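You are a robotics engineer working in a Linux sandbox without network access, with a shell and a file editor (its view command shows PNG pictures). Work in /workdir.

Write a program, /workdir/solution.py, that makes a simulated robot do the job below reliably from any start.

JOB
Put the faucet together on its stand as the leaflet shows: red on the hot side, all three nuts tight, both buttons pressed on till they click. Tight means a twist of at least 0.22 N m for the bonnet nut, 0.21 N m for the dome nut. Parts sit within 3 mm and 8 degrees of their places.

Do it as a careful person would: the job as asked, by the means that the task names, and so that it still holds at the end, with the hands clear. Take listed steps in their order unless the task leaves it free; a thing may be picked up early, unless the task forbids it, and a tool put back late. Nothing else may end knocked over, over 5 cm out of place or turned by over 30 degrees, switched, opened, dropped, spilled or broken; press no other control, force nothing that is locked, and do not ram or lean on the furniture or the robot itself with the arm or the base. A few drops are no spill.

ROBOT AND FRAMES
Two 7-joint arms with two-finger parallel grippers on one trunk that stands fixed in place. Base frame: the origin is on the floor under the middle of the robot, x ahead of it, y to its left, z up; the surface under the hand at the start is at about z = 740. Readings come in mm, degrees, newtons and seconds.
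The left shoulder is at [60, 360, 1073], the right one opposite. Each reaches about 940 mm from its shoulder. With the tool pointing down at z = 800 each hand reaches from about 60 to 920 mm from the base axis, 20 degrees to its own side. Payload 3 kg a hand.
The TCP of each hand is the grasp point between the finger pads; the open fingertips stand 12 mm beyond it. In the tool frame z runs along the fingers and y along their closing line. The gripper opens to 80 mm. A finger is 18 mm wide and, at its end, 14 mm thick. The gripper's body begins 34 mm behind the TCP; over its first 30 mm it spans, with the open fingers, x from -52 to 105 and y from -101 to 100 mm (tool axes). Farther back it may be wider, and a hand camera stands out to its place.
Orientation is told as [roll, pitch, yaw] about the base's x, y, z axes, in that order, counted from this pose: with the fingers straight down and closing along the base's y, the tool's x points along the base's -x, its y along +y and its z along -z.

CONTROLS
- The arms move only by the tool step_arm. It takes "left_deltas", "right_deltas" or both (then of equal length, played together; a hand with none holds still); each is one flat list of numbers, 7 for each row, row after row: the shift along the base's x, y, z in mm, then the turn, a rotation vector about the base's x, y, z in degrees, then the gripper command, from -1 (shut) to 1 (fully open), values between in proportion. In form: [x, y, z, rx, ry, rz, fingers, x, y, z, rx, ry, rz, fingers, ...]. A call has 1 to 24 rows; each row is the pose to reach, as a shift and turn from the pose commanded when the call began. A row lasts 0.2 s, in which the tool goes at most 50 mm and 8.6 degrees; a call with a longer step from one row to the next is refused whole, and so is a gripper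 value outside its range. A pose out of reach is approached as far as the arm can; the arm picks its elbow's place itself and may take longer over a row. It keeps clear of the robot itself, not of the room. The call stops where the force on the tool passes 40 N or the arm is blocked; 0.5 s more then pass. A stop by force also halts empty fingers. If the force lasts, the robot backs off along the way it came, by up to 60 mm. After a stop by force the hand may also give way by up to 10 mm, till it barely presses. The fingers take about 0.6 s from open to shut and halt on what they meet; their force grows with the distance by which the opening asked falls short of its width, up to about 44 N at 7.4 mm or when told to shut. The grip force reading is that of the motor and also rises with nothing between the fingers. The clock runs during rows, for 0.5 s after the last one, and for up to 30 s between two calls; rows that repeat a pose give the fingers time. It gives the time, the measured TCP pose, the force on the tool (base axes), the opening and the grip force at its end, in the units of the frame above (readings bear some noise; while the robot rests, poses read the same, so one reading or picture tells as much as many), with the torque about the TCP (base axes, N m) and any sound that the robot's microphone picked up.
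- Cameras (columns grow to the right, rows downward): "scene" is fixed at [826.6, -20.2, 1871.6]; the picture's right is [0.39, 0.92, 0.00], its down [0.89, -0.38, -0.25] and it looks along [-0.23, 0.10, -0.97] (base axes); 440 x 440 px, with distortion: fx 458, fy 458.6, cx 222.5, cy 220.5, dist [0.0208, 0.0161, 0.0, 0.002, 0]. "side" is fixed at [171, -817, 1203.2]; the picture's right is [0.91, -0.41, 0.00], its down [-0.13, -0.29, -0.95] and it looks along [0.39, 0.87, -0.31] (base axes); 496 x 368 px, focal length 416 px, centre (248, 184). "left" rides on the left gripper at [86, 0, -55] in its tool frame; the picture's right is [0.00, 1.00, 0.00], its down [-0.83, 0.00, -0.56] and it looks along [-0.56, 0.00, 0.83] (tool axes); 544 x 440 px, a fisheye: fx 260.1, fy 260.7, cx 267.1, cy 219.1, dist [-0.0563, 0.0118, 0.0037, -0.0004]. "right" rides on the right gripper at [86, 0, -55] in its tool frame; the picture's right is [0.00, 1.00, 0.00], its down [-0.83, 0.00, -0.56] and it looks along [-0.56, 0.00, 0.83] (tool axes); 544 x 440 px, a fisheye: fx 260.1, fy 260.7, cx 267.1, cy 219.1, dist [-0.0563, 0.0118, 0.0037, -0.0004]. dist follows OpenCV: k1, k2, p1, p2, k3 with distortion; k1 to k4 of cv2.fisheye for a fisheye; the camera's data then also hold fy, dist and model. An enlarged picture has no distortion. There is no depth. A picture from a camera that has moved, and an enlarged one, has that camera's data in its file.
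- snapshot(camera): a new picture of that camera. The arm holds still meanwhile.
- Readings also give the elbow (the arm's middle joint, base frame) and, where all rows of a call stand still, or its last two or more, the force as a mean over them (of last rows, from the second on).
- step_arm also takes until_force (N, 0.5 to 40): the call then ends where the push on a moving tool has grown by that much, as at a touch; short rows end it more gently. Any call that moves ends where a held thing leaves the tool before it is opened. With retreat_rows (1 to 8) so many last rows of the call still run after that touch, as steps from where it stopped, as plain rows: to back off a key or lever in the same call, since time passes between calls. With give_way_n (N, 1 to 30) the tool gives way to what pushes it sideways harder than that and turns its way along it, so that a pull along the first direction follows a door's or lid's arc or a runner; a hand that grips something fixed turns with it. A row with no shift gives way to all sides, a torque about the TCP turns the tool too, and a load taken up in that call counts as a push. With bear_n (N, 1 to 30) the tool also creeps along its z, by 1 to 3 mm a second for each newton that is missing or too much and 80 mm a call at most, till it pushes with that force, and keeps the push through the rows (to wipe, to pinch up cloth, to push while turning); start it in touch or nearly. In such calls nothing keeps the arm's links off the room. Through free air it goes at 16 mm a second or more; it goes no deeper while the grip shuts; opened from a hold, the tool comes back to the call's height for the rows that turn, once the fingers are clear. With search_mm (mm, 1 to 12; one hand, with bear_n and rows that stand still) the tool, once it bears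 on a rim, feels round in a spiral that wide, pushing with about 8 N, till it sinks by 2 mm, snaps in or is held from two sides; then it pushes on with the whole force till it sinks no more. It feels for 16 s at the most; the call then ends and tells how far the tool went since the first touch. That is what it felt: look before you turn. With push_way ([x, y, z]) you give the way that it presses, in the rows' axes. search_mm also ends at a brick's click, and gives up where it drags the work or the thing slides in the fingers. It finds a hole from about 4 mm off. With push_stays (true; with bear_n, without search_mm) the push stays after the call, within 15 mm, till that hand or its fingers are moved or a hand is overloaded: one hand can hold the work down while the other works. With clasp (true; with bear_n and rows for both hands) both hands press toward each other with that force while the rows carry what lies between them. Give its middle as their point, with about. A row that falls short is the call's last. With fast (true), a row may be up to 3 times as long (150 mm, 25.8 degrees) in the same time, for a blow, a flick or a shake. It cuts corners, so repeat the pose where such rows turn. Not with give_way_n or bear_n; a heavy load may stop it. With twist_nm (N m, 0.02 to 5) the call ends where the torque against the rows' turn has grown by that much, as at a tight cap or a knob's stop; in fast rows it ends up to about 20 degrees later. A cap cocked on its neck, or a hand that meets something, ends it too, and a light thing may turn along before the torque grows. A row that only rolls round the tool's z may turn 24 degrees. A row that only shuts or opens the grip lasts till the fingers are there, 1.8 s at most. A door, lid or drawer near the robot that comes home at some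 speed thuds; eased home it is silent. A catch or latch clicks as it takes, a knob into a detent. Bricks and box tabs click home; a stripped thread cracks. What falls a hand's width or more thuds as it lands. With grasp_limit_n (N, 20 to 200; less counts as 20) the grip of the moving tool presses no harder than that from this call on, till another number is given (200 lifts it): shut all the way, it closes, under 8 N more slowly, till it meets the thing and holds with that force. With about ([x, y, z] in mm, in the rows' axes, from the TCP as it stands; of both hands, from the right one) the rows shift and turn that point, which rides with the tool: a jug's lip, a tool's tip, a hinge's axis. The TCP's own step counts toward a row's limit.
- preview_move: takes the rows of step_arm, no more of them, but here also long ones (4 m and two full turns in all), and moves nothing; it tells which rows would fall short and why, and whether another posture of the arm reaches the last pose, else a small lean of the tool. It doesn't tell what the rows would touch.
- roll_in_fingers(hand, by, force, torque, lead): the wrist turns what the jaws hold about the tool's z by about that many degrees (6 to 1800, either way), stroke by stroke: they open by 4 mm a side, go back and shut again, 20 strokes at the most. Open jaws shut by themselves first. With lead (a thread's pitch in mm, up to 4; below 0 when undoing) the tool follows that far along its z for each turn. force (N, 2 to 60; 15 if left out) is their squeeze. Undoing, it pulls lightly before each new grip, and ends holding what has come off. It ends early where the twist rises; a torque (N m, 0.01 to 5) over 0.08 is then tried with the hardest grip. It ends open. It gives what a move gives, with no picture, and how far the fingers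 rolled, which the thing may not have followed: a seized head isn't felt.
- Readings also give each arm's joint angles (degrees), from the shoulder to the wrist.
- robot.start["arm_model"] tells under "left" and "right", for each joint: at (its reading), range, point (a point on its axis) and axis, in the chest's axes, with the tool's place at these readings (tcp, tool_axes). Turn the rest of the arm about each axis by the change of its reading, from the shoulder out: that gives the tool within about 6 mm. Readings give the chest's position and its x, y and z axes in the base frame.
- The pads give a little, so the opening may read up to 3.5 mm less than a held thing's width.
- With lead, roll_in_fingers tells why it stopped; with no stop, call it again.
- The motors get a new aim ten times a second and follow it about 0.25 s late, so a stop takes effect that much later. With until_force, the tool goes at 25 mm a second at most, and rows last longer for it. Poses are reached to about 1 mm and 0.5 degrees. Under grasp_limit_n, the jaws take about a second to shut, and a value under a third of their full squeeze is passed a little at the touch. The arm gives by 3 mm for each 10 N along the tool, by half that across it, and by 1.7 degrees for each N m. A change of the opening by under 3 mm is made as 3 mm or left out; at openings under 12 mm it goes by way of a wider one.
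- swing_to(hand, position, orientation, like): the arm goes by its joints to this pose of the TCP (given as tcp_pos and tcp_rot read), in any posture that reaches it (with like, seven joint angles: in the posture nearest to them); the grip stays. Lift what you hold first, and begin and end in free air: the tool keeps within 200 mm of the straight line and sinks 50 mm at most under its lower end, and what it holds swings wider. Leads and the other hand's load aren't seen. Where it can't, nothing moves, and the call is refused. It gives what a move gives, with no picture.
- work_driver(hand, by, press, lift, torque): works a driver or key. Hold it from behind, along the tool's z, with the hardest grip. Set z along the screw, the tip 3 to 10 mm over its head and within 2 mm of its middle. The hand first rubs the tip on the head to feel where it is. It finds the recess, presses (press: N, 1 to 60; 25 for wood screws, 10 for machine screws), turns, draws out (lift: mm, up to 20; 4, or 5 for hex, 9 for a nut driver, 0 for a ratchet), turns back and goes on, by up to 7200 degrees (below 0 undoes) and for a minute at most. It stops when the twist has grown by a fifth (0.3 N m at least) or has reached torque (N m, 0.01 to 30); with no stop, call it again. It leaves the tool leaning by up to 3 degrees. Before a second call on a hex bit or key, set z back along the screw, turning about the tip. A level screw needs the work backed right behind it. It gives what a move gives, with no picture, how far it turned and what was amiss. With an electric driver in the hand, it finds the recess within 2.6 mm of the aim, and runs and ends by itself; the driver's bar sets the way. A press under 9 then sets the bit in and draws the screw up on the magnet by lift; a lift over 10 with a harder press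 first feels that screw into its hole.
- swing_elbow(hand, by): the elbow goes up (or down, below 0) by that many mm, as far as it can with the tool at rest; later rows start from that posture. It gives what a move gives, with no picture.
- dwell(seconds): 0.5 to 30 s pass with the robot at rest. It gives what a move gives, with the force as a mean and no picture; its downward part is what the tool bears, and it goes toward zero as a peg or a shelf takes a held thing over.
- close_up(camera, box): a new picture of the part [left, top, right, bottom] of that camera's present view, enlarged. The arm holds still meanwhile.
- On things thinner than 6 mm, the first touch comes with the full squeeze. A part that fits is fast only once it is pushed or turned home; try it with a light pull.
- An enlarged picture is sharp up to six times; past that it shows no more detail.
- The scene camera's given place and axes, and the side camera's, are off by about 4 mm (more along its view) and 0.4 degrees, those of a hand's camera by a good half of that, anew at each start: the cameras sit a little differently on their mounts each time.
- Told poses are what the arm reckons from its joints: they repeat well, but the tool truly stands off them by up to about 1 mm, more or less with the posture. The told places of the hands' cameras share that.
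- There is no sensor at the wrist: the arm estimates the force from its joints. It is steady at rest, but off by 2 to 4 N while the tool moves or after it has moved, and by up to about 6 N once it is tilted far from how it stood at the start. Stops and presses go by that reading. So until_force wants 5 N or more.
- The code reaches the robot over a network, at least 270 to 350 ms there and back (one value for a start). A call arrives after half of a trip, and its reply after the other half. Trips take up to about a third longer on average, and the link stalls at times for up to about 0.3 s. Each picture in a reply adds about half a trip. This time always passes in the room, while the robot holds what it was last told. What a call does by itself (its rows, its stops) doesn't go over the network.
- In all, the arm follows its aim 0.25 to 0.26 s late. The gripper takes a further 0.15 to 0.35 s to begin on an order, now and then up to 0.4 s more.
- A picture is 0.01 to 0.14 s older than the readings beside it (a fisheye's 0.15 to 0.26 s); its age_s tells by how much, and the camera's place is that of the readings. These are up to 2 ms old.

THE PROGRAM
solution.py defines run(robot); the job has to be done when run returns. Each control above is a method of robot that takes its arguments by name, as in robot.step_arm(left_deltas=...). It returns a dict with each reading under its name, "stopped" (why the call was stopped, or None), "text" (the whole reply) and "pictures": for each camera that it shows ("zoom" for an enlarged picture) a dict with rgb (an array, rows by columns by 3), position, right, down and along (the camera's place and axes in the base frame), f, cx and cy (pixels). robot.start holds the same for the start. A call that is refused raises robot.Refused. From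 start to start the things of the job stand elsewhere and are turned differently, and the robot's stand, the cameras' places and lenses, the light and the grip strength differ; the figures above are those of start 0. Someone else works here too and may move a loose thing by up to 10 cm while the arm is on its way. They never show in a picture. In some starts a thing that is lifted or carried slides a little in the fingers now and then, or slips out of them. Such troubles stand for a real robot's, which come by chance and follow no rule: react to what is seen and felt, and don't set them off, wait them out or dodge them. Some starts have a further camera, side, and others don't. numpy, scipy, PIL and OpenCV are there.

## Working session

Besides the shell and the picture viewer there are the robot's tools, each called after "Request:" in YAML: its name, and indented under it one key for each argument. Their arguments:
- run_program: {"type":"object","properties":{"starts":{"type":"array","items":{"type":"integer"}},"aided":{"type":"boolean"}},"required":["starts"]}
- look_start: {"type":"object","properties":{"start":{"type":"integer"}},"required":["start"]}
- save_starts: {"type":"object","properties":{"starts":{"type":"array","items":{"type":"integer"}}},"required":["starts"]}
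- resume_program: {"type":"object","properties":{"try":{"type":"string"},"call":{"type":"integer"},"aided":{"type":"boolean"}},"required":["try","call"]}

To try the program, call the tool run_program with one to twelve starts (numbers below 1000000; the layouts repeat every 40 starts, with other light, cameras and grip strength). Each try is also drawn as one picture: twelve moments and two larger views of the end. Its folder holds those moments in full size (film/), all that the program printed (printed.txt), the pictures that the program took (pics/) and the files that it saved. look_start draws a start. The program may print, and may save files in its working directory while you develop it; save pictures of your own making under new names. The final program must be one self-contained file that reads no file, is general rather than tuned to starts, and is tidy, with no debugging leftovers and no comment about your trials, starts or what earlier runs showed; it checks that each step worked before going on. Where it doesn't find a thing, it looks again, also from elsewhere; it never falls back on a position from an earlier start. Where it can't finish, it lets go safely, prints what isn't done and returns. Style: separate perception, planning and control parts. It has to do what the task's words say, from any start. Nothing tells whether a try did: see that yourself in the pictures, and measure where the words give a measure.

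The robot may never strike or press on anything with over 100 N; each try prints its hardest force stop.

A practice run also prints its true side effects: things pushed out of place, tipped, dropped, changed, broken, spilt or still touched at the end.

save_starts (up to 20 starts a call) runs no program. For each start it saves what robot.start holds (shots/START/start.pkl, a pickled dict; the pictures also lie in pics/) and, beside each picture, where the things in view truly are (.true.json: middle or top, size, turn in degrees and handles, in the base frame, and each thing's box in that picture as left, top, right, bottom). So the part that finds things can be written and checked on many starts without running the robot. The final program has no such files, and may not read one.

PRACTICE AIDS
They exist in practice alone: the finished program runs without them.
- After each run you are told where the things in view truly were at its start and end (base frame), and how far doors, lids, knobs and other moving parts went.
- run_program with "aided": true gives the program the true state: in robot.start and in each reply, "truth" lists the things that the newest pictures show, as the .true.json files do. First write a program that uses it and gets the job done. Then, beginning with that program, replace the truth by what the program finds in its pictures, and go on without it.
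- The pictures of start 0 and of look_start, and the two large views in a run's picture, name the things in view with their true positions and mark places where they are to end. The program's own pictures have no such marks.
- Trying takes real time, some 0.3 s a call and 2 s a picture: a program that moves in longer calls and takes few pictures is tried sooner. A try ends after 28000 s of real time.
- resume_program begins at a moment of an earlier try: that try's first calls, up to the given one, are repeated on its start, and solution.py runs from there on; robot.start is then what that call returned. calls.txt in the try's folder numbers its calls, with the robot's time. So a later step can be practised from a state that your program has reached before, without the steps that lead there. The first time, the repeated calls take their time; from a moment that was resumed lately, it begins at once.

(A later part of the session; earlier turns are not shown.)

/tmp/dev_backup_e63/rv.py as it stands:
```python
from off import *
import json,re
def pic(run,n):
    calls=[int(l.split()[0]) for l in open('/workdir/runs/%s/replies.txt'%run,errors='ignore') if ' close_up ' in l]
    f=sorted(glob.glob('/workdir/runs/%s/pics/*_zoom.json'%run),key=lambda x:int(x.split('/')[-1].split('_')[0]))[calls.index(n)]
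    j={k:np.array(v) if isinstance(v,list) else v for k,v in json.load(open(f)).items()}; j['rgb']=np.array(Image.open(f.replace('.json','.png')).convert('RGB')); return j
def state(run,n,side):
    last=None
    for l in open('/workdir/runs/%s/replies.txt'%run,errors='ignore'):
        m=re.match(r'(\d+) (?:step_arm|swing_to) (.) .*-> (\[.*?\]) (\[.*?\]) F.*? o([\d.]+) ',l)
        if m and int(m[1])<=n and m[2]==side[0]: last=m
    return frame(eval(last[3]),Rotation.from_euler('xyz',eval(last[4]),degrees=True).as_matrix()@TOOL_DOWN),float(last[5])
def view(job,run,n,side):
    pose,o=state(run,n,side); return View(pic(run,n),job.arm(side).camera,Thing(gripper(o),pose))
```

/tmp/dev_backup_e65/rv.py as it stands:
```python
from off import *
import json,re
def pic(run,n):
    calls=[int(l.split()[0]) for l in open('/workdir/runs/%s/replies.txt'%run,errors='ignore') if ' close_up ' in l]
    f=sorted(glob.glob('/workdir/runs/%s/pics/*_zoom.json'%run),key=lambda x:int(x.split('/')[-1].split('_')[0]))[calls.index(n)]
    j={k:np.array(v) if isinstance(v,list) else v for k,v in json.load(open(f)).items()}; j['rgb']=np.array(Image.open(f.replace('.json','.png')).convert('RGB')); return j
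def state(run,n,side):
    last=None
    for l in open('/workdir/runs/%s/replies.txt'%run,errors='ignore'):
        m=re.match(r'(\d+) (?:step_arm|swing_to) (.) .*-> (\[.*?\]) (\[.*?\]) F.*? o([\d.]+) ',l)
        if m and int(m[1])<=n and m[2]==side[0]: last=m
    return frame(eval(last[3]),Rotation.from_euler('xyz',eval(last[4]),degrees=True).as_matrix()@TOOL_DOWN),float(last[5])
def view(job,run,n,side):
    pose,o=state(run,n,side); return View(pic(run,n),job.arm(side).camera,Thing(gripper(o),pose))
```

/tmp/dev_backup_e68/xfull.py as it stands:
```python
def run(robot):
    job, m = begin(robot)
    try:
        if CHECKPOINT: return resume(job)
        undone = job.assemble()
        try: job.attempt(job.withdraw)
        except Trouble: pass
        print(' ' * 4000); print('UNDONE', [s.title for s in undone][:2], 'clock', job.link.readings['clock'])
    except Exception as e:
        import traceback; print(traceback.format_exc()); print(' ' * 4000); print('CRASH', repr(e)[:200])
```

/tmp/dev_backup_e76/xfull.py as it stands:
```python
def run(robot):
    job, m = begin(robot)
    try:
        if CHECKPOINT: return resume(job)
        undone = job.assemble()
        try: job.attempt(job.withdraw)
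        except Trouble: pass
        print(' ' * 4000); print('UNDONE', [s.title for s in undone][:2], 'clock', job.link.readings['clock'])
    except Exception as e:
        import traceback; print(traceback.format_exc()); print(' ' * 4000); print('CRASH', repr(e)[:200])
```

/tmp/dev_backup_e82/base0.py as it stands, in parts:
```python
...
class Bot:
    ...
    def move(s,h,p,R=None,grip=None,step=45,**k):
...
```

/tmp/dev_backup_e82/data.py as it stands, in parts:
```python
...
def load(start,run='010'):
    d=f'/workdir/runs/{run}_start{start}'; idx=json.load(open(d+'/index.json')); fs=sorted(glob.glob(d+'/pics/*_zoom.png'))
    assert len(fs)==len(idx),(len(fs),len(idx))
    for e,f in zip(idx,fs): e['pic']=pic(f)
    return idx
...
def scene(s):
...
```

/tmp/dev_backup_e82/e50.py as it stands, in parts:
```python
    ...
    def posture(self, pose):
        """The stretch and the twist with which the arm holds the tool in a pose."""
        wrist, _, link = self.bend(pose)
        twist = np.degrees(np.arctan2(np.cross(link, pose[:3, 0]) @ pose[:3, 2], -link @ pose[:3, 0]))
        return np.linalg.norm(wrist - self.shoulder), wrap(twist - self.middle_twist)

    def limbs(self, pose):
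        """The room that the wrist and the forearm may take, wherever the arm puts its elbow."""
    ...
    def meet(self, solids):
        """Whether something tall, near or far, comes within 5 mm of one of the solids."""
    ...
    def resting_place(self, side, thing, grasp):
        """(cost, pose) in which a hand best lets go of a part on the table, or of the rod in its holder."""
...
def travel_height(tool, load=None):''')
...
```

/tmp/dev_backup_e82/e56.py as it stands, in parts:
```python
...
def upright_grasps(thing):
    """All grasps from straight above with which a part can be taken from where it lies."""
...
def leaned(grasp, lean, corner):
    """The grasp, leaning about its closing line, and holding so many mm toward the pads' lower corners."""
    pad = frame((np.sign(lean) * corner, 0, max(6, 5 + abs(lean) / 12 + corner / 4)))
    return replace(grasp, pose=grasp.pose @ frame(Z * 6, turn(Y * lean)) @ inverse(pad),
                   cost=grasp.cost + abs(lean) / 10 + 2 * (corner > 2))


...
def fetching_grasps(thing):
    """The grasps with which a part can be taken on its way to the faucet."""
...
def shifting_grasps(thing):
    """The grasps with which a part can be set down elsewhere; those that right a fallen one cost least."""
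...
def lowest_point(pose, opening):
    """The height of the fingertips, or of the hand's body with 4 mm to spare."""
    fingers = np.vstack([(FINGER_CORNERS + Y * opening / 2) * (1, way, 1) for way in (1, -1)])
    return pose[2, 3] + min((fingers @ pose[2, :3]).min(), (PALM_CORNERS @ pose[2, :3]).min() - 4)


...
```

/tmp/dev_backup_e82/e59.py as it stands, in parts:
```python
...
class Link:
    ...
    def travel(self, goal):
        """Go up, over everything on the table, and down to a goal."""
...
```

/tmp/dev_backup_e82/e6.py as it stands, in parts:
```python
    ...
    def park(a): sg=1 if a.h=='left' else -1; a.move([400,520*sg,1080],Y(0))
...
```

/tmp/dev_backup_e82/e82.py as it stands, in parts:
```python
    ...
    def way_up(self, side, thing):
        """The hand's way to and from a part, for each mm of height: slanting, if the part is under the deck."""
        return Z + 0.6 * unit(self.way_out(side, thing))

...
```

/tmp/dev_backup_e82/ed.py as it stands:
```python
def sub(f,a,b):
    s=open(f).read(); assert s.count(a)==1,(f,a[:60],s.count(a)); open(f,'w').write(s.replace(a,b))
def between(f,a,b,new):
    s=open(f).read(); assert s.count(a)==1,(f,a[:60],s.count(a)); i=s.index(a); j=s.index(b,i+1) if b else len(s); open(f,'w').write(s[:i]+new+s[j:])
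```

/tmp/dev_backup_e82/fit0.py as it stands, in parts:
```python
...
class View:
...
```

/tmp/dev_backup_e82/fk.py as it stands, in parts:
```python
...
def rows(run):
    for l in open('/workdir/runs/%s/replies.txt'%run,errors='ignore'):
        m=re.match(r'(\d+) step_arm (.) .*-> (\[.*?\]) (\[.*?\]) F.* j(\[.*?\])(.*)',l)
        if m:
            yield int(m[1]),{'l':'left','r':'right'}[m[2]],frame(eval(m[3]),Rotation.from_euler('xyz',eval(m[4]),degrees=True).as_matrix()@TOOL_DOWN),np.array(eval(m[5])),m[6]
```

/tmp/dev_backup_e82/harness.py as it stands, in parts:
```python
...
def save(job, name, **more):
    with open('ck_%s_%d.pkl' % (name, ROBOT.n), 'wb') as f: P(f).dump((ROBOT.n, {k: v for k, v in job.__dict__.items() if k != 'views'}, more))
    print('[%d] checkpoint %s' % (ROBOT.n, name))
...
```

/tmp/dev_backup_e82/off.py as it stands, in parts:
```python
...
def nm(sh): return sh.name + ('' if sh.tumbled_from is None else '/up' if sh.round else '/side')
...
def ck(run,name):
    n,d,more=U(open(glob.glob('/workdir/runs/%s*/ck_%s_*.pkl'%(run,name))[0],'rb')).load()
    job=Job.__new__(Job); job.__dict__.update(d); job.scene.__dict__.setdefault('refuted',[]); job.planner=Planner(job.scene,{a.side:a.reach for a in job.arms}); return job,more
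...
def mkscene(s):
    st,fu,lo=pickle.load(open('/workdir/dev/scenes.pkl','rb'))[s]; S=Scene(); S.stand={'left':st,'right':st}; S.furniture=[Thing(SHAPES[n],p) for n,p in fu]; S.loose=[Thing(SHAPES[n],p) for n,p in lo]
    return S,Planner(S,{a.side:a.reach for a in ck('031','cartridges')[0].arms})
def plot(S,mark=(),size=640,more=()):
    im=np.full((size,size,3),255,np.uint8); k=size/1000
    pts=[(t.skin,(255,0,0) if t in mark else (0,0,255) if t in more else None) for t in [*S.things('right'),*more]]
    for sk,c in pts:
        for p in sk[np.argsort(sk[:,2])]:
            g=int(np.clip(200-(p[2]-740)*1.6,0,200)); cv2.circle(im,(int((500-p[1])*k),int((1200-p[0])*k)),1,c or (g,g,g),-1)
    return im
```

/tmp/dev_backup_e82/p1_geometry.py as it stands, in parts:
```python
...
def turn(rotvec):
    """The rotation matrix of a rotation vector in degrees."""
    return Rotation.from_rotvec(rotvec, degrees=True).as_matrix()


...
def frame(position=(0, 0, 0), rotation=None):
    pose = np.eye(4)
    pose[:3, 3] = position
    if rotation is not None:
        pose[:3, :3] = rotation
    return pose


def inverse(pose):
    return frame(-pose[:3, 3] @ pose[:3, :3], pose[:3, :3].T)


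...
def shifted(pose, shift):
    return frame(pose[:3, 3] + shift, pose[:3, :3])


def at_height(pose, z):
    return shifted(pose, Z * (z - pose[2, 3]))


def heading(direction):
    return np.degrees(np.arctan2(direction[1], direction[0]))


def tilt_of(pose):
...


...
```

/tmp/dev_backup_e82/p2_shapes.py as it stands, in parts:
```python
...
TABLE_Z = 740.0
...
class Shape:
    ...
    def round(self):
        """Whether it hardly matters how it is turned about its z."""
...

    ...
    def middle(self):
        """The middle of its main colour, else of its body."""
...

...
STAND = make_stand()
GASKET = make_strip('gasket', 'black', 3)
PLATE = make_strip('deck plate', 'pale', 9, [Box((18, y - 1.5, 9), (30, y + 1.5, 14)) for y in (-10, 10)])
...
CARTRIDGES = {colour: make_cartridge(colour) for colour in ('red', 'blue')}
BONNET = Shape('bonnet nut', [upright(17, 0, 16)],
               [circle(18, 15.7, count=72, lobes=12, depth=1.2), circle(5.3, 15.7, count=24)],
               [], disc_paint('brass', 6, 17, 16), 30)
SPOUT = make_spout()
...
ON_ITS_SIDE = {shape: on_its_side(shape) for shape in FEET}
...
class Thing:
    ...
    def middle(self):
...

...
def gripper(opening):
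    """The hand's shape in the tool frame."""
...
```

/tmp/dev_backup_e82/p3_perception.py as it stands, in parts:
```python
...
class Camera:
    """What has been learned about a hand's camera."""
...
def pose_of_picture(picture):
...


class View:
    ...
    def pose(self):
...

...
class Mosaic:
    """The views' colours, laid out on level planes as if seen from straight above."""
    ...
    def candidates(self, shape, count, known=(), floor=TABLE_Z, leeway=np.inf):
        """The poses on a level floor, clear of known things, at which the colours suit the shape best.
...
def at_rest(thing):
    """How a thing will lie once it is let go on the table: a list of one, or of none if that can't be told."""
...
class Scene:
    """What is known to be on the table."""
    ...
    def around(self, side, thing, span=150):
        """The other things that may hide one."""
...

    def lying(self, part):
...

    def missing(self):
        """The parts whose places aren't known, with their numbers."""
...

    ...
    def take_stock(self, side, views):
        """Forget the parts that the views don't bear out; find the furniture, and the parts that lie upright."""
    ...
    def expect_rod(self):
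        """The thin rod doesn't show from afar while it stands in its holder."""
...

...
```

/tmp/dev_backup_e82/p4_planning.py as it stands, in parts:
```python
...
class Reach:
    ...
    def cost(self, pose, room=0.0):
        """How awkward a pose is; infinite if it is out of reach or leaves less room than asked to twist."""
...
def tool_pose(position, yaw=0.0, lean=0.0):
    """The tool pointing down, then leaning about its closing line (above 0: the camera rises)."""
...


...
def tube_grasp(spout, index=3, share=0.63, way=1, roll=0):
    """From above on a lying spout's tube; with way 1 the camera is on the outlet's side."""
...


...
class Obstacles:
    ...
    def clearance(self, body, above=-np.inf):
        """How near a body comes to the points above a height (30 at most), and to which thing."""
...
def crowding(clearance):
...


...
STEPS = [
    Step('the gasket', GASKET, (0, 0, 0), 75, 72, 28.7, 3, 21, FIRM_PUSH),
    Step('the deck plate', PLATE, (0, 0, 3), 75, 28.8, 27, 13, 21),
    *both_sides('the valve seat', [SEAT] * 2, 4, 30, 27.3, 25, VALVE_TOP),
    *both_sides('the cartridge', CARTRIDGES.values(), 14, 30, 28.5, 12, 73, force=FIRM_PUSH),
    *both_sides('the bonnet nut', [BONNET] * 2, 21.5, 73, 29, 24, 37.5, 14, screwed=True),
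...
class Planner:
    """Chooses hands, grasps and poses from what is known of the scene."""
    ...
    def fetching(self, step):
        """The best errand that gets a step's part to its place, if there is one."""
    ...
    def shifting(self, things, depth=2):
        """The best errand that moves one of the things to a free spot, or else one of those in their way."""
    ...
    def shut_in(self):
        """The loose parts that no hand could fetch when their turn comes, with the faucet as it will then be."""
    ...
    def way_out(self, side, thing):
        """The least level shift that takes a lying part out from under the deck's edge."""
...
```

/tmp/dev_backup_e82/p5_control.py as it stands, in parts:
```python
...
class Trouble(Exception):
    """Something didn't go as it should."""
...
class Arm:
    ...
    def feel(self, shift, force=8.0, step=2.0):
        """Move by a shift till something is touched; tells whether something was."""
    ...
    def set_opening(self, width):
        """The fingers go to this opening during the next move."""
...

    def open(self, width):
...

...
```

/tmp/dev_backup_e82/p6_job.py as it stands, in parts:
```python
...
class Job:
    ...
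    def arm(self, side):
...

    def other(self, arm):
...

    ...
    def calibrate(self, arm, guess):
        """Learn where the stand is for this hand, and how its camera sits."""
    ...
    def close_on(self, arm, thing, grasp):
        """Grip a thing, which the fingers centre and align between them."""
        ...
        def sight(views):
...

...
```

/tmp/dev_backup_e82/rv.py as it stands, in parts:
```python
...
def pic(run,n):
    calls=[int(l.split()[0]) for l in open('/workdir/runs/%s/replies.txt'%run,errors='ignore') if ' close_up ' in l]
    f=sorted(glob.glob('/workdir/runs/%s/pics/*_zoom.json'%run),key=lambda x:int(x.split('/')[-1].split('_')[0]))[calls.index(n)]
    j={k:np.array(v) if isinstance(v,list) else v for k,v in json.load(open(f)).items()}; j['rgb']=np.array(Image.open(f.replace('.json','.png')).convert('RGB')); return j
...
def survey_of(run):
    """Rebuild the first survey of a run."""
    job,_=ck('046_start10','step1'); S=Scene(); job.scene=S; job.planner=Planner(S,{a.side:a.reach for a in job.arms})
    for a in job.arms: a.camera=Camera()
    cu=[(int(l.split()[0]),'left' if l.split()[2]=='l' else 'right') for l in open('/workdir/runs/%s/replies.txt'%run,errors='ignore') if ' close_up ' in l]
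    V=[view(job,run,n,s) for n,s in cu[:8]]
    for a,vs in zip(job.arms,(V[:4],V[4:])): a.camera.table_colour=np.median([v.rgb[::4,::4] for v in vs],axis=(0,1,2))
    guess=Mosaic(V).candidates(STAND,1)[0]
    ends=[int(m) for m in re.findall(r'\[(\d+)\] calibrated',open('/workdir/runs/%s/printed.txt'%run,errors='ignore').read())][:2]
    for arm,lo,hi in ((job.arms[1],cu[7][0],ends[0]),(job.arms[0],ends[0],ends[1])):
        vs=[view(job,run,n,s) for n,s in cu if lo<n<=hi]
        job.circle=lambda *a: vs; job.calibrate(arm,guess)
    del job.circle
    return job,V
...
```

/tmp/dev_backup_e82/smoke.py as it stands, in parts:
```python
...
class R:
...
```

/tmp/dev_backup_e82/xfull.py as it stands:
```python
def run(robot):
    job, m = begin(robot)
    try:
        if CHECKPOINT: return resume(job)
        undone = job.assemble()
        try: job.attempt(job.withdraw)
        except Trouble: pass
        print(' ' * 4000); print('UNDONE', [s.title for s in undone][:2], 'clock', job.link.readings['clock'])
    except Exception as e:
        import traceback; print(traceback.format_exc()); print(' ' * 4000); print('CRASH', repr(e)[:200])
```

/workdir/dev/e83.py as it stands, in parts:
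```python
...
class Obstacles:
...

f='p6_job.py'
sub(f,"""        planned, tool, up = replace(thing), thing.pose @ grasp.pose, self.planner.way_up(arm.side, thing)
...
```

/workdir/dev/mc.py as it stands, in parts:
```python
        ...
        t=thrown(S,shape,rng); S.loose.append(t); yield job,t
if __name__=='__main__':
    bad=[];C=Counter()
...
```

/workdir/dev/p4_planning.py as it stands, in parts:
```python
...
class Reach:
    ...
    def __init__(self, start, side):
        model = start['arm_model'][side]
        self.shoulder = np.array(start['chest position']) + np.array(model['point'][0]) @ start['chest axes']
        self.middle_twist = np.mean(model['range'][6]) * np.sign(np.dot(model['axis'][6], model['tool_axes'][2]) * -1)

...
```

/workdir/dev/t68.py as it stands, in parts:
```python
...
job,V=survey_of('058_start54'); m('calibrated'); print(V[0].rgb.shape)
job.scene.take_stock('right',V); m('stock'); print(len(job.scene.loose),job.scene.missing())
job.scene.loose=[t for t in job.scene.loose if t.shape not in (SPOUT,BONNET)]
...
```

```bash
cd /workdir/dev; python - <<'E'
s=open('e83.py').read()
i=s.index("f='p6_job.py'")
s=s[:i]+'''sub(f,"""    def grasps(self, side, thing, grasps):
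""","""    @contextmanager
    def trying(self, tool):
        \\"\\"\\"Count a pose of the tool among the failures, unless all goes well with it.\\"\\"\\"
        self.failures.append(tool)
        yield
        self.failures.pop()

    def grasps(self, side, thing, grasps):
""")
sub(f,"""MAKESHIFT = 70.0 ""","""SLANT_HEIGHT = 70.0     # above this height over a part, the hand is clear of the deck
MAKESHIFT = 70.0 """)
sub(f,"min(height, 70)","min(height, SLANT_HEIGHT)")
sub('p1_geometry.py',"from contextlib import suppress","from contextlib import contextmanager, suppress")
f='p6_job.py'
sub(f,"""        planned, tool, up = replace(thing), thing.pose @ grasp.pose, self.planner.way_up(arm.side, thing)
""","""        planned, tool = replace(thing), thing.pose @ grasp.pose
""")
sub(f,"""        self.other(arm).park()
        arm.set_opening(grasp.opening)
        arm.travel(shifted(tool, up * (travel_height(tool) - tool[2, 3])))
""","""        def over(pose, height):
            return shifted(pose, lift(height, grasp.slant))

        self.other(arm).park()
        arm.set_opening(grasp.opening)
        with self.planner.trying(tool):
            arm.travel(over(tool, travel_height(tool) - tool[2, 3]))
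""")
between(f,"""        arm.move(shifted(aim, up * (drop + 15)), shifted(aim, up * drop))
""","""        way_out = self.planner.way_out""","""        with self.planner.trying(aim):
            arm.move(over(aim, max(drop + 15, SLANT_HEIGHT)), over(aim, drop + 15), over(aim, drop))
        views, aim = sight(views)
        with self.planner.trying(aim):
            arm.move(over(aim, drop))
            arm.feel(-lift(drop, grasp.slant), 12, 4)
            if arm.pose[2, 3] > aim[2, 3] + 2.5:
                raise Trouble(f'the fingers met something beside the {thing.shape.name}')
            if not thing.shape.leans:
                sight(views)
            self.scene.loose.remove(thing)
            self.close_on(arm, thing, grasp)
""")
'''
open('e83.py','w').write(s)
E
python e83.py && python build.py xfull.py && export OMP_NUM_THREADS=1 && python smoke.py 2>&1 | tail -5 | cut -c1-200; sed -i 's/,job.scene.missing())/)/' t68.py; cat off.py | head -30; (python t68.py 2>&1 | tail -12 | cut -c1-200)
```

```text
1 close_up l
   truth []
2 step_arm l rows1 [0.0, 0.0, 0.0, 0.0, 0.0, 0.0, 0.0] {'until_force': 5.0, 'fast': True} -> [498.3, 264.7, 1145.9] [0.0, 0.0, 0.0] F[0.0, 0.0, 0.0] o80.0 j[5, -20, 7, 129, 2, 71, 10] x
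3 swing_to l rows0 [] {'hand': 'left', 'like': [1.0, 2.0]} -> [498.3, 264.7, 1145.9] [0.0, 0.0, 0.0] F[0.0, 0.0, 0.0] o80.0 j[5, -20, 7, 129, 2, 71, 10] x

from viz import *
import lib,pickle,glob,data
np.set_printoptions(precision=2,suppress=True,linewidth=200)
def nm(sh): return sh.name + ('' if sh.tumbled_from is None else '/up' if sh.round else '/side')
SHAPES = {nm(s): s for s in [STAND, HOLDER, RACK, LEAFLET, *LOOSE_PARTS, *ON_ITS_SIDE.values(), *UPSIDE_DOWN.values()]}
class U(pickle.Unpickler):
    def persistent_load(s,k): return None if k=='link' else getattr(lib,k[6:]) if k.startswith('class ') else SHAPES[k]
def ck(run,name):
    n,d,more=U(open(glob.glob('/workdir/runs/%s*/ck_%s_*.pkl'%(run,name))[0],'rb')).load()
    job=Job.__new__(Job); job.__dict__.update(d); job.scene.__dict__.setdefault('refuted',[]); job.planner=Planner(job.scene,{a.side:a.reach for a in job.arms}); return job,more
def short(a): return '%s@%s y%.1f t%.1f s%.2f'%(nm(a.shape),a.position.round(1),heading(a.pose[:,0]),tilt_of(a.pose),a.score) if isinstance(a,Thing) else str(a)[:200]
lib.log=lambda *a,**k: print(*map(short,a))
Thing.__repr__=short
def mkscene(s):
    st,fu,lo=pickle.load(open('/workdir/dev/scenes.pkl','rb'))[s]; S=Scene(); S.stand={'left':st,'right':st}; S.furniture=[Thing(SHAPES[n],p) for n,p in fu]; S.loose=[Thing(SHAPES[n],p) for n,p in lo]
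    return S,Planner(S,{a.side:a.reach for a in ck('031','cartridges')[0].arms})
def plot(S,mark=(),size=640,more=()):
    im=np.full((size,size,3),255,np.uint8); k=size/1000
    pts=[(t.skin,(255,0,0) if t in mark else (0,0,255) if t in more else None) for t in [*S.things('right'),*more]]
    for sk,c in pts:
        for p in sk[np.argsort(sk[:,2])]:
            g=int(np.clip(200-(p[2]-740)*1.6,0,200)); cv2.circle(im,(int((500-p[1])*k),int((1200-p[0])*k)),1,c or (g,g,g),-1)
    return im
start 10 MB 10 now 0s
import 84 MB 84 now 0s
calibrated right stand@[625.   99.7 790. ] y-0.3 t0.0 s0.80 6
calibrated left stand@[625.6  99.9 790. ] y-0.1 t0.0 s0.83 6
calibrated 231 MB 218 now 6s
(544, 544, 3)
stock 320 MB 225 now 31s
16
strays 450 MB 288 now 130s
```

```bash
cd /workdir/dev; export OMP_NUM_THREADS=1; cat > t69.py <<'E'
from rv import *
import sys,time
def desc(e):
    if not e: return 'NONE'
    tool=e.thing.pose@e.grasp.pose
    return '%s %s cost %.1f w %.0f lean %.0f yaw %.0f slant %s'%(nm(e.thing.shape),e.side,e.cost,e.grasp.width,180-tilt_of(tool),heading(-tool[:3,0]),np.round(e.grasp.slant,2))
def lay(shape,pos,yaw): return Thing(ON_ITS_SIDE[shape], frame((*pos[:2],TABLE_Z),turn(Z*yaw))@ON_ITS_SIDE[shape].rests[0])
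def plan(job,t):
    S,P=job.scene,job.planner; S.loose.append(t); step=[s for s in STEPS if s.shape is t.shape.part][0]
    print(desc(P.fetching(step) or P.shifting([t]))); S.loose.remove(t)
job,_=ck('058_start54','drop4'); plan(job,lay(CARTRIDGES['red'],(530,96.4),-156))
job,_=ck('058_start57','step5'); job.scene.loose=[t for t in job.scene.loose if t.shape is not CARTRIDGES['blue']]; plan(job,lay(CARTRIDGES['blue'],(735,-86.3),-83))
job,_=ck('058_start56','drop7'); plan(job,Thing(BONNET,frame((627.7,57.9,746))))
print(sorted(pickle.load(open('scenes.pkl','rb'))))
for s in (23,25):
    S,P=mkscene(s)
    for t in S.loose:
        if P.way_out('right',t).any():
            step=[x for x in STEPS if x.shape is t.shape.part][0]
            print(s,t,P.way_out('right',t)); print('  ',desc(P.fetching(step) or P.shifting([t])))
E
python t69.py 2>&1 | cut -c1-220; ls /workdir/shots | tr '\n' ' '; grep -n "def run" -B2 -A25 xfull.py | head -60; cat /workdir/runs/062_start23/printed.txt | uniq -c; cat /workdir/runs/062_start25/printed.txt | uniq -c | cut -c1-100
```

```text
red cartridge/side left cost 46.0 w 59 lean 0 yaw 24 slant 0.0
lift rod left cost 52.1 w 15 lean 40 yaw -69 slant 0.0
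bonnet nut right cost 10.7 w 35 lean 20 yaw -0 slant [-0.6 -0.  -0. ]
[0, 4, 5, 9, 11, 14, 16, 17, 18, 19]
Traceback (most recent call last):
  File "/workdir/dev/t69.py", line 16, in <module>
    S,P=mkscene(s)
        ~~~~~~~^^^
  File "/workdir/dev/off.py", line 15, in mkscene
    st,fu,lo=pickle.load(open('/workdir/dev/scenes.pkl','rb'))[s]; S=Scene(); S.stand={'left':st,'right':st}; S.furniture=[Thing(SHAPES[n],p) for n,p in fu]; S.loose=[Thing(SHAPES[n],p) for n,p in lo]
             ~~~~~~~~~~~~~~~~~~~~~~~~~~~~~~~~~~~~~~~~~~~~~~~~~^^^
KeyError: 23
0 1 10 11 12 13 14 15 16 17 18 19 2 3 4 5 6 7 8 9 1:def run(robot):
2-    job, m = begin(robot)
3-    try:
4-        if CHECKPOINT: return resume(job)
5-        undone = job.assemble()
6-        try: job.attempt(job.withdraw)
7-        except Trouble: pass
8-        print(' ' * 4000); print('UNDONE', [s.title for s in undone][:2], 'clock', job.link.readings['clock'])
9-    except Exception as e:
10-        import traceback; print(traceback.format_exc()); print(' ' * 4000); print('CRASH', repr(e)[:200])
      1 Done: the gasket.
      1 Done: the deck plate.
      1 Done: the valve seat on the hot side.
      1 Done: the valve seat on the cold side.
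     12 Trouble: the right arm can not reach a pose.
      1 Giving up: 12 tries were not enough.
      1 Not done: the cartridge on the hot side, the cartridge on the cold side, the bonnet nut on the hot side, the bonnet nut on the cold side, the spout, the dome nut, the trim sleeve on the hot side, the trim sleeve on the cold side, the handle on the hot side, the handle on the cold side, the button on the hot side, the button on the cold side, the lift rod
      1 Done: the gasket.
     12 Trouble: the left arm can not reach a pose.
      1 Giving up: 12 tries were not enough.
      1 Not done: the deck plate, the valve seat on the hot side, the valve seat on the cold side, t
```

```bash
cd /workdir/dev; export OMP_NUM_THREADS=1; cat > t70.py <<'E'
# first survey of a tidy run, then a dry run of the plan
from rv import *
import sys,time,os
lib.log=lambda *a,**k:None
def desc(e):
    if not e: return 'NONE'
    tool=e.thing.pose@e.grasp.pose
    return '%s@%s %s cost %.1f w %.0f lean %.0f yaw %.0f slant %s'%(nm(e.thing.shape),e.thing.middle.round(),e.side,e.cost,e.grasp.width,180-tilt_of(tool),heading(-tool[:3,0]),np.round(e.grasp.slant,2))
def zooms(run): return sorted(glob.glob('/workdir/runs/%s/pics/*_zoom.json'%run),key=lambda x:int(x.split('/')[-1].split('_')[0]))
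def tview(arm,f,o=80):
    j={k:np.array(v) if isinstance(v,list) else v for k,v in json.load(open(f)).items()}; j['rgb']=np.array(Image.open(f.replace('.json','.png')).convert('RGB'))
    return View(j,arm.camera,Thing(gripper(o),pose_of_picture(j)@inverse(arm.eye)))
def survey_tidy(run):
    job,_=ck('046_start10','step1'); S=Scene(); job.scene=S; job.planner=Planner(S,{a.side:a.reach for a in job.arms})
    for a in job.arms: a.camera=Camera()
    F=zooms(run); V=[tview(job.arms[k>3],F[k]) for k in range(8)]
    for a,vs in zip(job.arms,(V[:4],V[4:])): a.camera.table_colour=np.median([v.rgb[::4,::4] for v in vs],axis=(0,1,2))
    guess=Mosaic(V).candidates(STAND,1)[0]; k=8
    for arm in job.arms[::-1]:
        n=sum(arm.reach.cost(tool_pose(guess.position+(x,y*arm.outward,130+z),-yaw*arm.outward))<np.inf for x,y,z,yaw in ((-50,0,60,0),(40,0,0,0),(0,-20,0,90),(0,50,60,90),(-40,0,0,175),(20,20,60,175)))
        vs=[tview(arm,f) for f in F[k:k+n]]; k+=n
        job.circle=lambda *a: vs; job.calibrate(arm,guess)
    del job.circle
    S.take_stock('right',V); S.expect_rod()
    return job,V
def dry(job):
    S,P=job.scene,job.planner
    def shift(e):
        print('  shift',desc(e)); pose=P.resting_place(e.side,e.thing,e.grasp)[1]; S.loose.remove(e.thing); p=Thing(e.thing.shape,pose); S.loose+=at_rest(p) or [p]
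    for step in STEPS:
        if step.shape in (CARTRIDGES['red'],SPOUT):
            things=P.shut_in()
            while (e:=P.shifting([t for t in things if t in S.loose])): shift(e)
        for _ in range(8):
            e=P.fetching(step)
            if e: break
            e2=P.shifting(S.lying(step.shape))
            if not e2: break
            shift(e2)
        if not e: print('STUCK',step.title); return
        (e.cost>7 or np.any(e.grasp.slant)) and print('  fetch',desc(e))
        S.loose.remove(e.thing); S.built.append(step.part)
    print('plan ok')
if __name__=='__main__':
  for run in sys.argv[1:]:
    job,V=survey_tidy(run); print(run,job.scene.stand['right'][:3,3],'missing',[s.name for s in job.scene.missing()],len(job.scene.furniture),flush=True); dry(job)
E
(python t70.py 062_start23 062_start20 > /tmp/a.txt 2>&1 &) ; python t70.py 062_start25 062_start31 > /tmp/b.txt 2>&1; sleep 20; cat /tmp/a.txt /tmp/b.txt | cut -c1-200
```

```text
062_start23 [624.96   1.29 790.  ] missing [] 3
  shift deck plate@[864. 241. 764.] left cost 13.9 w 55 lean 20 yaw 0 slant 0.0
  shift spout@[733.  59. 753.] left cost 5.7 w 20 lean 3 yaw 160 slant 0.0
  shift blue cartridge@[844.  27. 756.] left cost 6.7 w 8 lean 32 yaw -30 slant 0.0
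  fetch spout@[410. 240. 753.] right cost 7.2 w 20 lean 3 yaw 68 slant 0.0
plan ok
062_start20 [625.4   99.66 790.  ] missing [] 3
062_start25 [626.12  49.5  790.  ] missing [] 3
  shift dome nut@[488.  40. 756.] left cost 1.8 w 28 lean 0 yaw -37 slant 0.0
  shift blue button@[827. -27. 749.] right cost 6.5 w 22 lean 20 yaw 38 slant 0.0
  shift trim sleeve@[ 950. -298.  770.] right cost 9.9 w 45 lean 40 yaw 173 slant 0.0
  fetch spout@[ 771. -214.  753.] right cost 7.4 w 20 lean 3 yaw -6 slant 0.0
plan ok
062_start31 [725.07  49.73 790.  ] missing [] 3
  shift deck plate@[875. 273. 762.] left cost 6.0 w 55 lean 24 yaw -6 slant 0.0
  shift valve seat@[924. 185. 746.] left cost 10.3 w 20 lean 40 yaw -165 slant 0.0
  shift trim sleeve@[ 901. -233.  770.] right cost 7.2 w 45 lean 32 yaw -8 slant 0.0
STUCK the spout
```

```bash
cd /workdir/dev; export OMP_NUM_THREADS=1; cat /tmp/a.txt | tail -8 | cut -c1-200; cat > t71.py <<'E'
from t70 import *
job,V=survey_tidy('062_start31'); S,P=job.scene,job.planner
pickle.dump((S.stand['right'],[(nm(t.shape),t.pose) for t in S.furniture],[(nm(t.shape),t.pose) for t in S.loose]),open('/tmp/s31.pkl','wb'))
sp=S.lying(SPOUT)[0]; print(sp,sp.pose.round(2),sp.middle); print(P.shut_in())
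im=plot(S,[sp]); dry(job); im2=plot(S,[sp])
for side in ('left','right'):
    g,b=P.grasps(side,sp,fetching_grasps(sp)); print(side,'fetch',len(g),b)
    g,b=P.grasps(side,sp,shifting_grasps(sp)); print(side,'shift',len(g),set(nm(x.shape) for x in b),[(round(x.cost,1),P.resting_place(side,sp,x)[0]) for x in g])
Image.fromarray(np.hstack([im,im2,around(V,sp.middle,160,640,n=1)[0]])).save('/tmp/m.png')
E
python t71.py 2>&1 | cut -c1-400
```

```text
062_start23 [624.96   1.29 790.  ] missing [] 3
  shift deck plate@[864. 241. 764.] left cost 13.9 w 55 lean 20 yaw 0 slant 0.0
  shift spout@[733.  59. 753.] left cost 5.7 w 20 lean 3 yaw 160 slant 0.0
  shift blue cartridge@[844.  27. 756.] left cost 6.7 w 8 lean 32 yaw -30 slant 0.0
  fetch spout@[410. 240. 753.] right cost 7.2 w 20 lean 3 yaw 68 slant 0.0
plan ok
062_start20 [625.4   99.66 790.  ] missing [] 3
spout@[893.5  -2.5 755.8] y-68.9 t90.0 s0.52 [[  0.36  -0.02  -0.93 893.46]
 [ -0.93   0.05  -0.36  -2.52]
 [  0.06   1.    -0.   755.83]
 [  0.     0.     0.     1.  ]] [848.51  25.07 753.41]
[deck plate@[873.1 267.  754.4] y80.2 t21.9 s0.71, trim sleeve@[ 901.2 -232.5  740. ] y0.0 t0.0 s0.69, spout@[893.5  -2.5 755.8] y-68.9 t90.0 s0.52, valve seat@[923.9 185.1 740. ] y-0.0 t0.0 s0.48]
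  shift deck plate@[875. 273. 762.] left cost 6.0 w 55 lean 24 yaw -6 slant 0.0
  shift valve seat@[924. 185. 746.] left cost 10.3 w 20 lean 40 yaw -165 slant 0.0
  shift trim sleeve@[ 901. -233.  770.] right cost 7.2 w 45 lean 32 yaw -8 slant 0.0
STUCK the spout
left fetch 0 []
left shift 0 {'red cartridge', 'blue cartridge', 'stand', 'deck plate', 'bonnet nut'} []
right fetch 0 []
right shift 0 {'bonnet nut'} []
```

View /tmp/m.png

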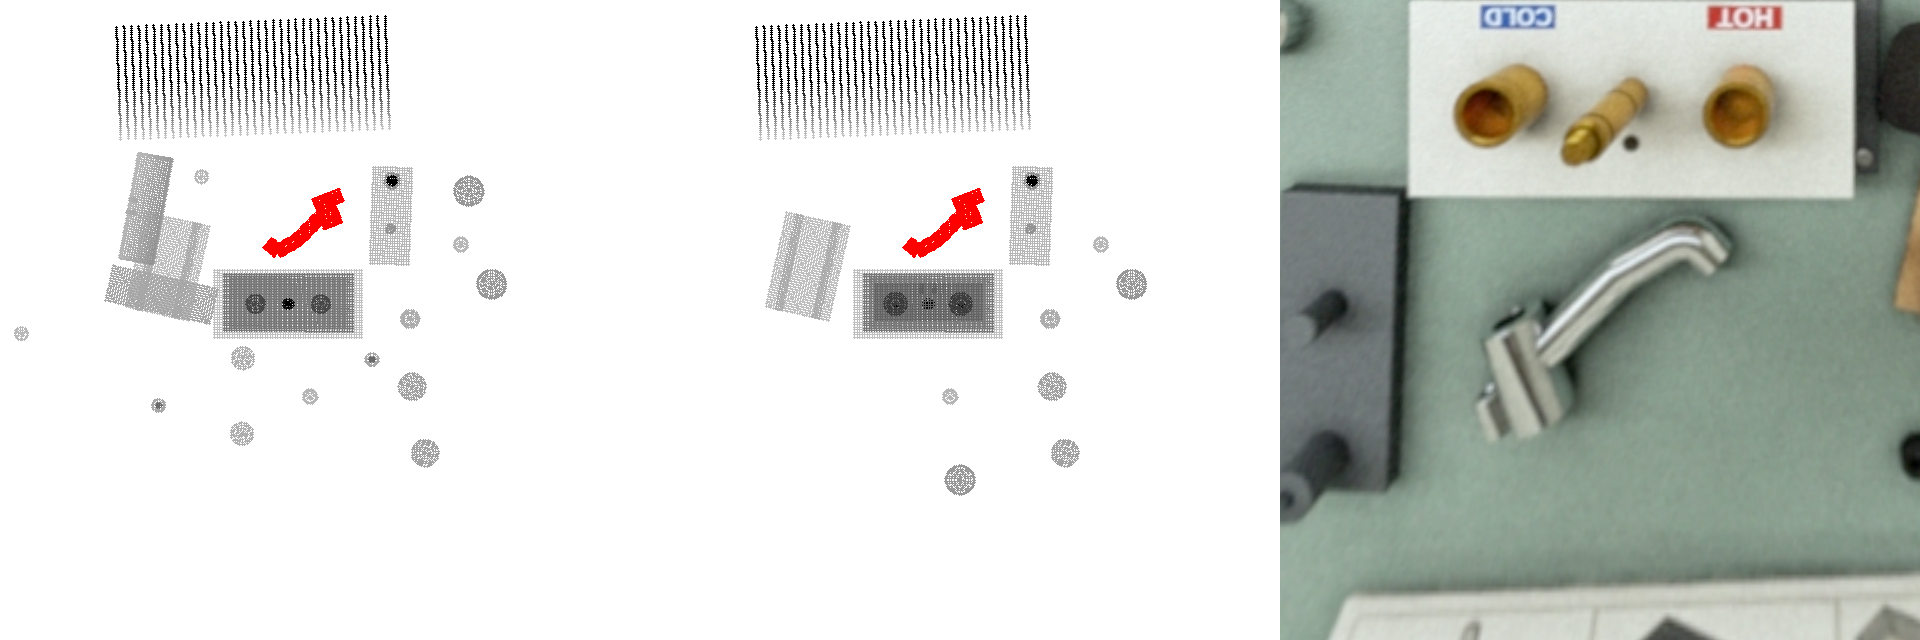

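```bash
cd /workdir/dev; export OMP_NUM_THREADS=1; cat /tmp/a.txt | tail -4 | cut -c1-200; pgrep -af t70; cat > t72.py <<'E'
from t70 import *
def load(f):
    st,fu,lo=pickle.load(open(f,'rb')); S=Scene(); S.stand={'left':st,'right':st}; S.furniture=[Thing(SHAPES[n],p) for n,p in fu]; S.loose=[Thing(SHAPES[n],p) for n,p in lo]
    return S,Planner(S,{a.side:a.reach for a in ck('046_start10','step1')[0].arms})
if __name__=='__main__':
    S,P=load('/tmp/s31.pkl'); S.built=[s.part for s in STEPS[:4]]; sp=S.lying(SPOUT)[0]
    S.loose=[t for t in S.loose if t.shape not in (GASKET,PLATE)]
    ob=Obstacles(S.things('right',sp),sp.position)
    for side in ('left','right'):
        R=P.reaches[side]; rows=[]
        for k,g0 in enumerate(upright_grasps(sp)):
            for lean in range(-52,53,4):
              for corner in (0,5):
                g=leaned(g0,lean,corner); tool=sp.pose@g.pose
                rise=max(0,TABLE_Z+1-lowest_point(tool,g.opening))
                tool=shifted(tool,Z*rise)
                post=R.posture(tool); hi=R.posture(at_height(tool,928))
                if max(post[0],hi[0])<740:
                    c,b=ob.clearance(Thing(gripper(g.width+5),tool))
                    rows.append((k,lean,corner,round(rise,1),np.round(post).tolist(),round(hi[0]),round(c,1),b and nm(b.shape),ob.meet(R.limbs(tool)),round(R.cost(tool),1)))
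        print(side,len(rows))
        for r in [r for r in rows if r[6]>-2 and r[3]<9][:28]: print(*r)
E
python t72.py 2>&1 | cut -c1-200; grep -n "def make_spout" -A22 p2_shapes.py; grep -n "def gripper" -B14 -A14 p2_shapes.py
```

```text
  shift handle@[817. -34. 764.] right cost 5.8 w 40 lean 20 yaw 30 slant 0.0
  shift red button@[819.  35. 749.] left cost 6.1 w 22 lean 16 yaw -45 slant 0.0
  fetch spout@[ 430. -200.  753.] left cost 7.6 w 20 lean 3 yaw -52 slant 0.0
plan ok
left 654
5 16 5 6.0 [738.0, -161.0, 81.0] 726 13.8 deck plate False inf
5 20 0 5.7 [733.0, -161.0, 77.0] 719 12.8 deck plate False inf
5 20 5 6.5 [728.0, -162.0, 77.0] 714 11.4 deck plate False inf
5 24 0 5.8 [723.0, -162.0, 73.0] 707 10.2 deck plate False inf
5 24 5 6.9 [719.0, -164.0, 70.0] 702 8.7 deck plate False inf
5 28 0 5.9 [715.0, -167.0, 63.0] 696 7.5 deck plate False inf
5 28 5 7.3 [710.0, -168.0, 61.0] 691 6.0 deck plate False inf
5 32 0 5.9 [707.0, -170.0, 56.0] 686 4.6 deck plate False inf
5 32 5 7.7 [703.0, -171.0, 54.0] 681 3.3 deck plate False inf
5 36 0 6.0 [701.0, -174.0, 50.0] 676 1.0 stand False inf
5 36 5 8.1 [696.0, -175.0, 49.0] 672 -1.3 stand False inf
11 12 0 6.3 [738.0, -160.0, 86.0] 728 12.0 stand False inf
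11 12 5 6.4 [733.0, -161.0, 86.0] 723 7.6 stand False inf
11 16 0 6.5 [727.0, -161.0, 81.0] 715 9.2 stand False inf
11 16 5 6.9 [722.0, -161.0, 81.0] 710 4.7 stand False inf
11 20 0 6.6 [717.0, -164.0, 72.0] 702 6.2 stand False inf
11 20 5 7.4 [712.0, -165.0, 70.0] 698 1.6 stand False inf
11 24 0 6.7 [707.0, -167.0, 64.0] 691 2.8 stand False inf
11 24 5 7.9 [703.0, -168.0, 63.0] 686 -0.2 stand False inf
11 28 0 6.8 [699.0, -170.0, 57.0] 680 -0.0 stand False inf
right 244
116:def make_spout():
117-    """Its origin is under the hub; the outlet is at -x and the lift rod's guide at +x."""
118-    bends = [(-13, 0, 29.3), (-60, 0, 50.5), (-95, 0, 55.7), (-105, 0, 38)]
119-    tubes = [Cylinder(a, b, 9.8) for a, b in zip(bends, bends[1:])]
120-    solids = [upright(15, 0, 49), upright(7.5, 0, 19, ROD_X), *tubes]
121-    plane = patch(-130, 45, -15, 85, 0, 2.0)[:, [0, 2, 1]]
122-    gap = np.min([solid.distance(plane) for solid in solids], axis=0)
123-    rests = tuple(frame(Z * 15, turn(Y * -3.3) @ turn(X * way)) for way in (90, -90))
124-    return Shape(
125-        'spout', solids, [circle(15, 0), circle(15, 49), circle(8.1, 49, count=24),
126-                          circle(7.5, 0, ROD_X, count=16), circle(7.5, 19, ROD_X, count=16)],
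127-        solids, [('pale', 1.0, plane[gap < -3]), ('pale', -1.0, plane[(gap > 3) & (gap < 9)])], 360, rests, leans=True)
128-
129-
130-STAND = make_stand()
131-GASKET = make_strip('gasket', 'black', 3)
132-PLATE = make_strip('deck plate', 'pale', 9, [Box((18, y - 1.5, 9), (30, y + 1.5, 14)) for y in (-10, 10)])
133-SEAT = Shape('valve seat', [upright(9.9, 0, 10)], [circle(9.8, 9.7), circle(9.8, 0.3), circle(4.9, 10, count=20)],
134-             [upright(9.9, 1, 9)], disc_paint('black', 3, 10, 6))
135-CARTRIDGES = {colour: make_cartridge(colour) for colour in ('red', 'blue')}
136-BONNET = Shape('bonnet nut', [upright(17, 0, 16)],
137-               [circle(18, 15.7, count=72, lobes=12, depth=1.2), circle(5.3, 15.7, count=24)],
138-               [], disc_paint('brass', 6, 17, 16), 30)
225-    @property
226-    def middle(self):
227-        return carry(self.pose, self.shape.middle)
228-
229-    def distance(self, points):
230-        return self.shape.distance(carry(inverse(self.pose), points))
231-
232-
233-FINGERTIP = 12.0
234-PALM = [Box((-20, -101, -62), (20, 101, -35)), Box((-29, -102, -112), (29, 102, -62)),
235-        Box((-53, -15, -86), (-28, 15, -45)), Box((73, -16, -88), (111, 16, -49)), Box((28, -8, -102), (76, 8, -70)),
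236-        upright(55, -260, -112)]
237-
238-
239:def gripper(opening):
240-    """The hand's shape in the tool frame."""
241-    fingers = []
242-    for way in (1, -1):
243-        for width, inner, outer, back, front in ((9, 0, 14.5, -9, FINGERTIP), (10.5, 6, 21, -18, -9),
244-                                                 (11, 10, 27, -36, -18)):
245-            near, far = sorted(way * (opening / 2 + y) for y in (inner, outer))
246-            fingers.append(Box((-width, near, back), (width, far, front)))
247-    return Shape('gripper', fingers + PALM)
248-
249-
```

```bash
cd /workdir/dev; export OMP_NUM_THREADS=1; cat > t73.py <<'E'
from t72 import *
S,P=load('/tmp/s31.pkl'); S.built=[s.part for s in STEPS[:4]]; sp=S.lying(SPOUT)[0]
S.loose=[t for t in S.loose if t.shape not in (GASKET,PLATE)]
ob=Obstacles(S.things('right',sp),sp.position)
print(pickle.load(open('/workdir/shots/0/start.pkl','rb'))['arm_model']['left']['range'])
for side in ('left','right'):
    R=P.reaches[side]; rows=[]
    for spot in ((2,.3),(2,.45),(2,.8),(3,.5),(4,.5)):
     for way in (1,-1):
      for roll in (0,8,-8,15,-15):
       for skew in (0,10,-10,20,-20,30,-30):
        g0=tube_grasp(sp,*spot,way,roll); g0=replace(g0,pose=g0.pose@frame(rotation=turn(Z*skew)))
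        for lean in range(-52,53,4):
            g=leaned(g0,lean,2*(abs(lean)>30)); tool=sp.pose@g.pose
            if R.cost(tool)==np.inf or R.cost(at_height(tool,928))==np.inf: continue
            rise=max(0,TABLE_Z+1-lowest_point(tool,g.opening+abs(skew)/3))
            tool=shifted(tool,Z*rise)
            if rise>6: continue
            c,b=ob.clearance(Thing(gripper(g.width+8+abs(skew)/3),tool))
            if c>1.5 and not ob.meet(R.limbs(tool)): rows.append((abs(skew),round(R.cost(tool)+crowding(c),1),spot,way,roll,skew,lean,round(rise,1),np.round(R.posture(tool)).tolist(),round(c,1),b and nm(b.shape)))
    print(side,len(rows))
    for k in (0,10,20,30):
        for r in sorted([r for r in rows if r[0]==k],key=lambda r:r[1])[:5]: print(*r)
E
python t73.py 2>&1 | cut -c1-200
```

```text
[[-164.0, 164.0], [-99.0, 99.0], [-164.0, 164.0], [6.0, 174.0], [-164.0, 164.0], [-33.0, 179.0], [-209.0, 119.0]]
left 7
20 7.6 (2, 0.3) -1 -8 -20 28 2.6 [708.0, -140.0, 52.0] 5.2 stand
20 8.2 (2, 0.45) -1 -8 -20 24 2.9 [710.0, -140.0, 57.0] 4.3 stand
20 8.5 (2, 0.3) -1 0 -20 24 0 [711.0, -137.0, 54.0] 3.5 stand
20 9.3 (2, 0.45) -1 0 -20 20 0 [712.0, -137.0, 59.0] 2.5 stand
30 5.8 (2, 0.3) -1 -15 -30 28 5.6 [714.0, -129.0, 58.0] 9.9 stand
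30 7.6 (2, 0.3) -1 -8 -30 28 2.6 [709.0, -127.0, 52.0] 4.0 stand
30 8.3 (2, 0.45) -1 -8 -30 24 2.9 [710.0, -128.0, 57.0] 3.1 stand
right 0
```

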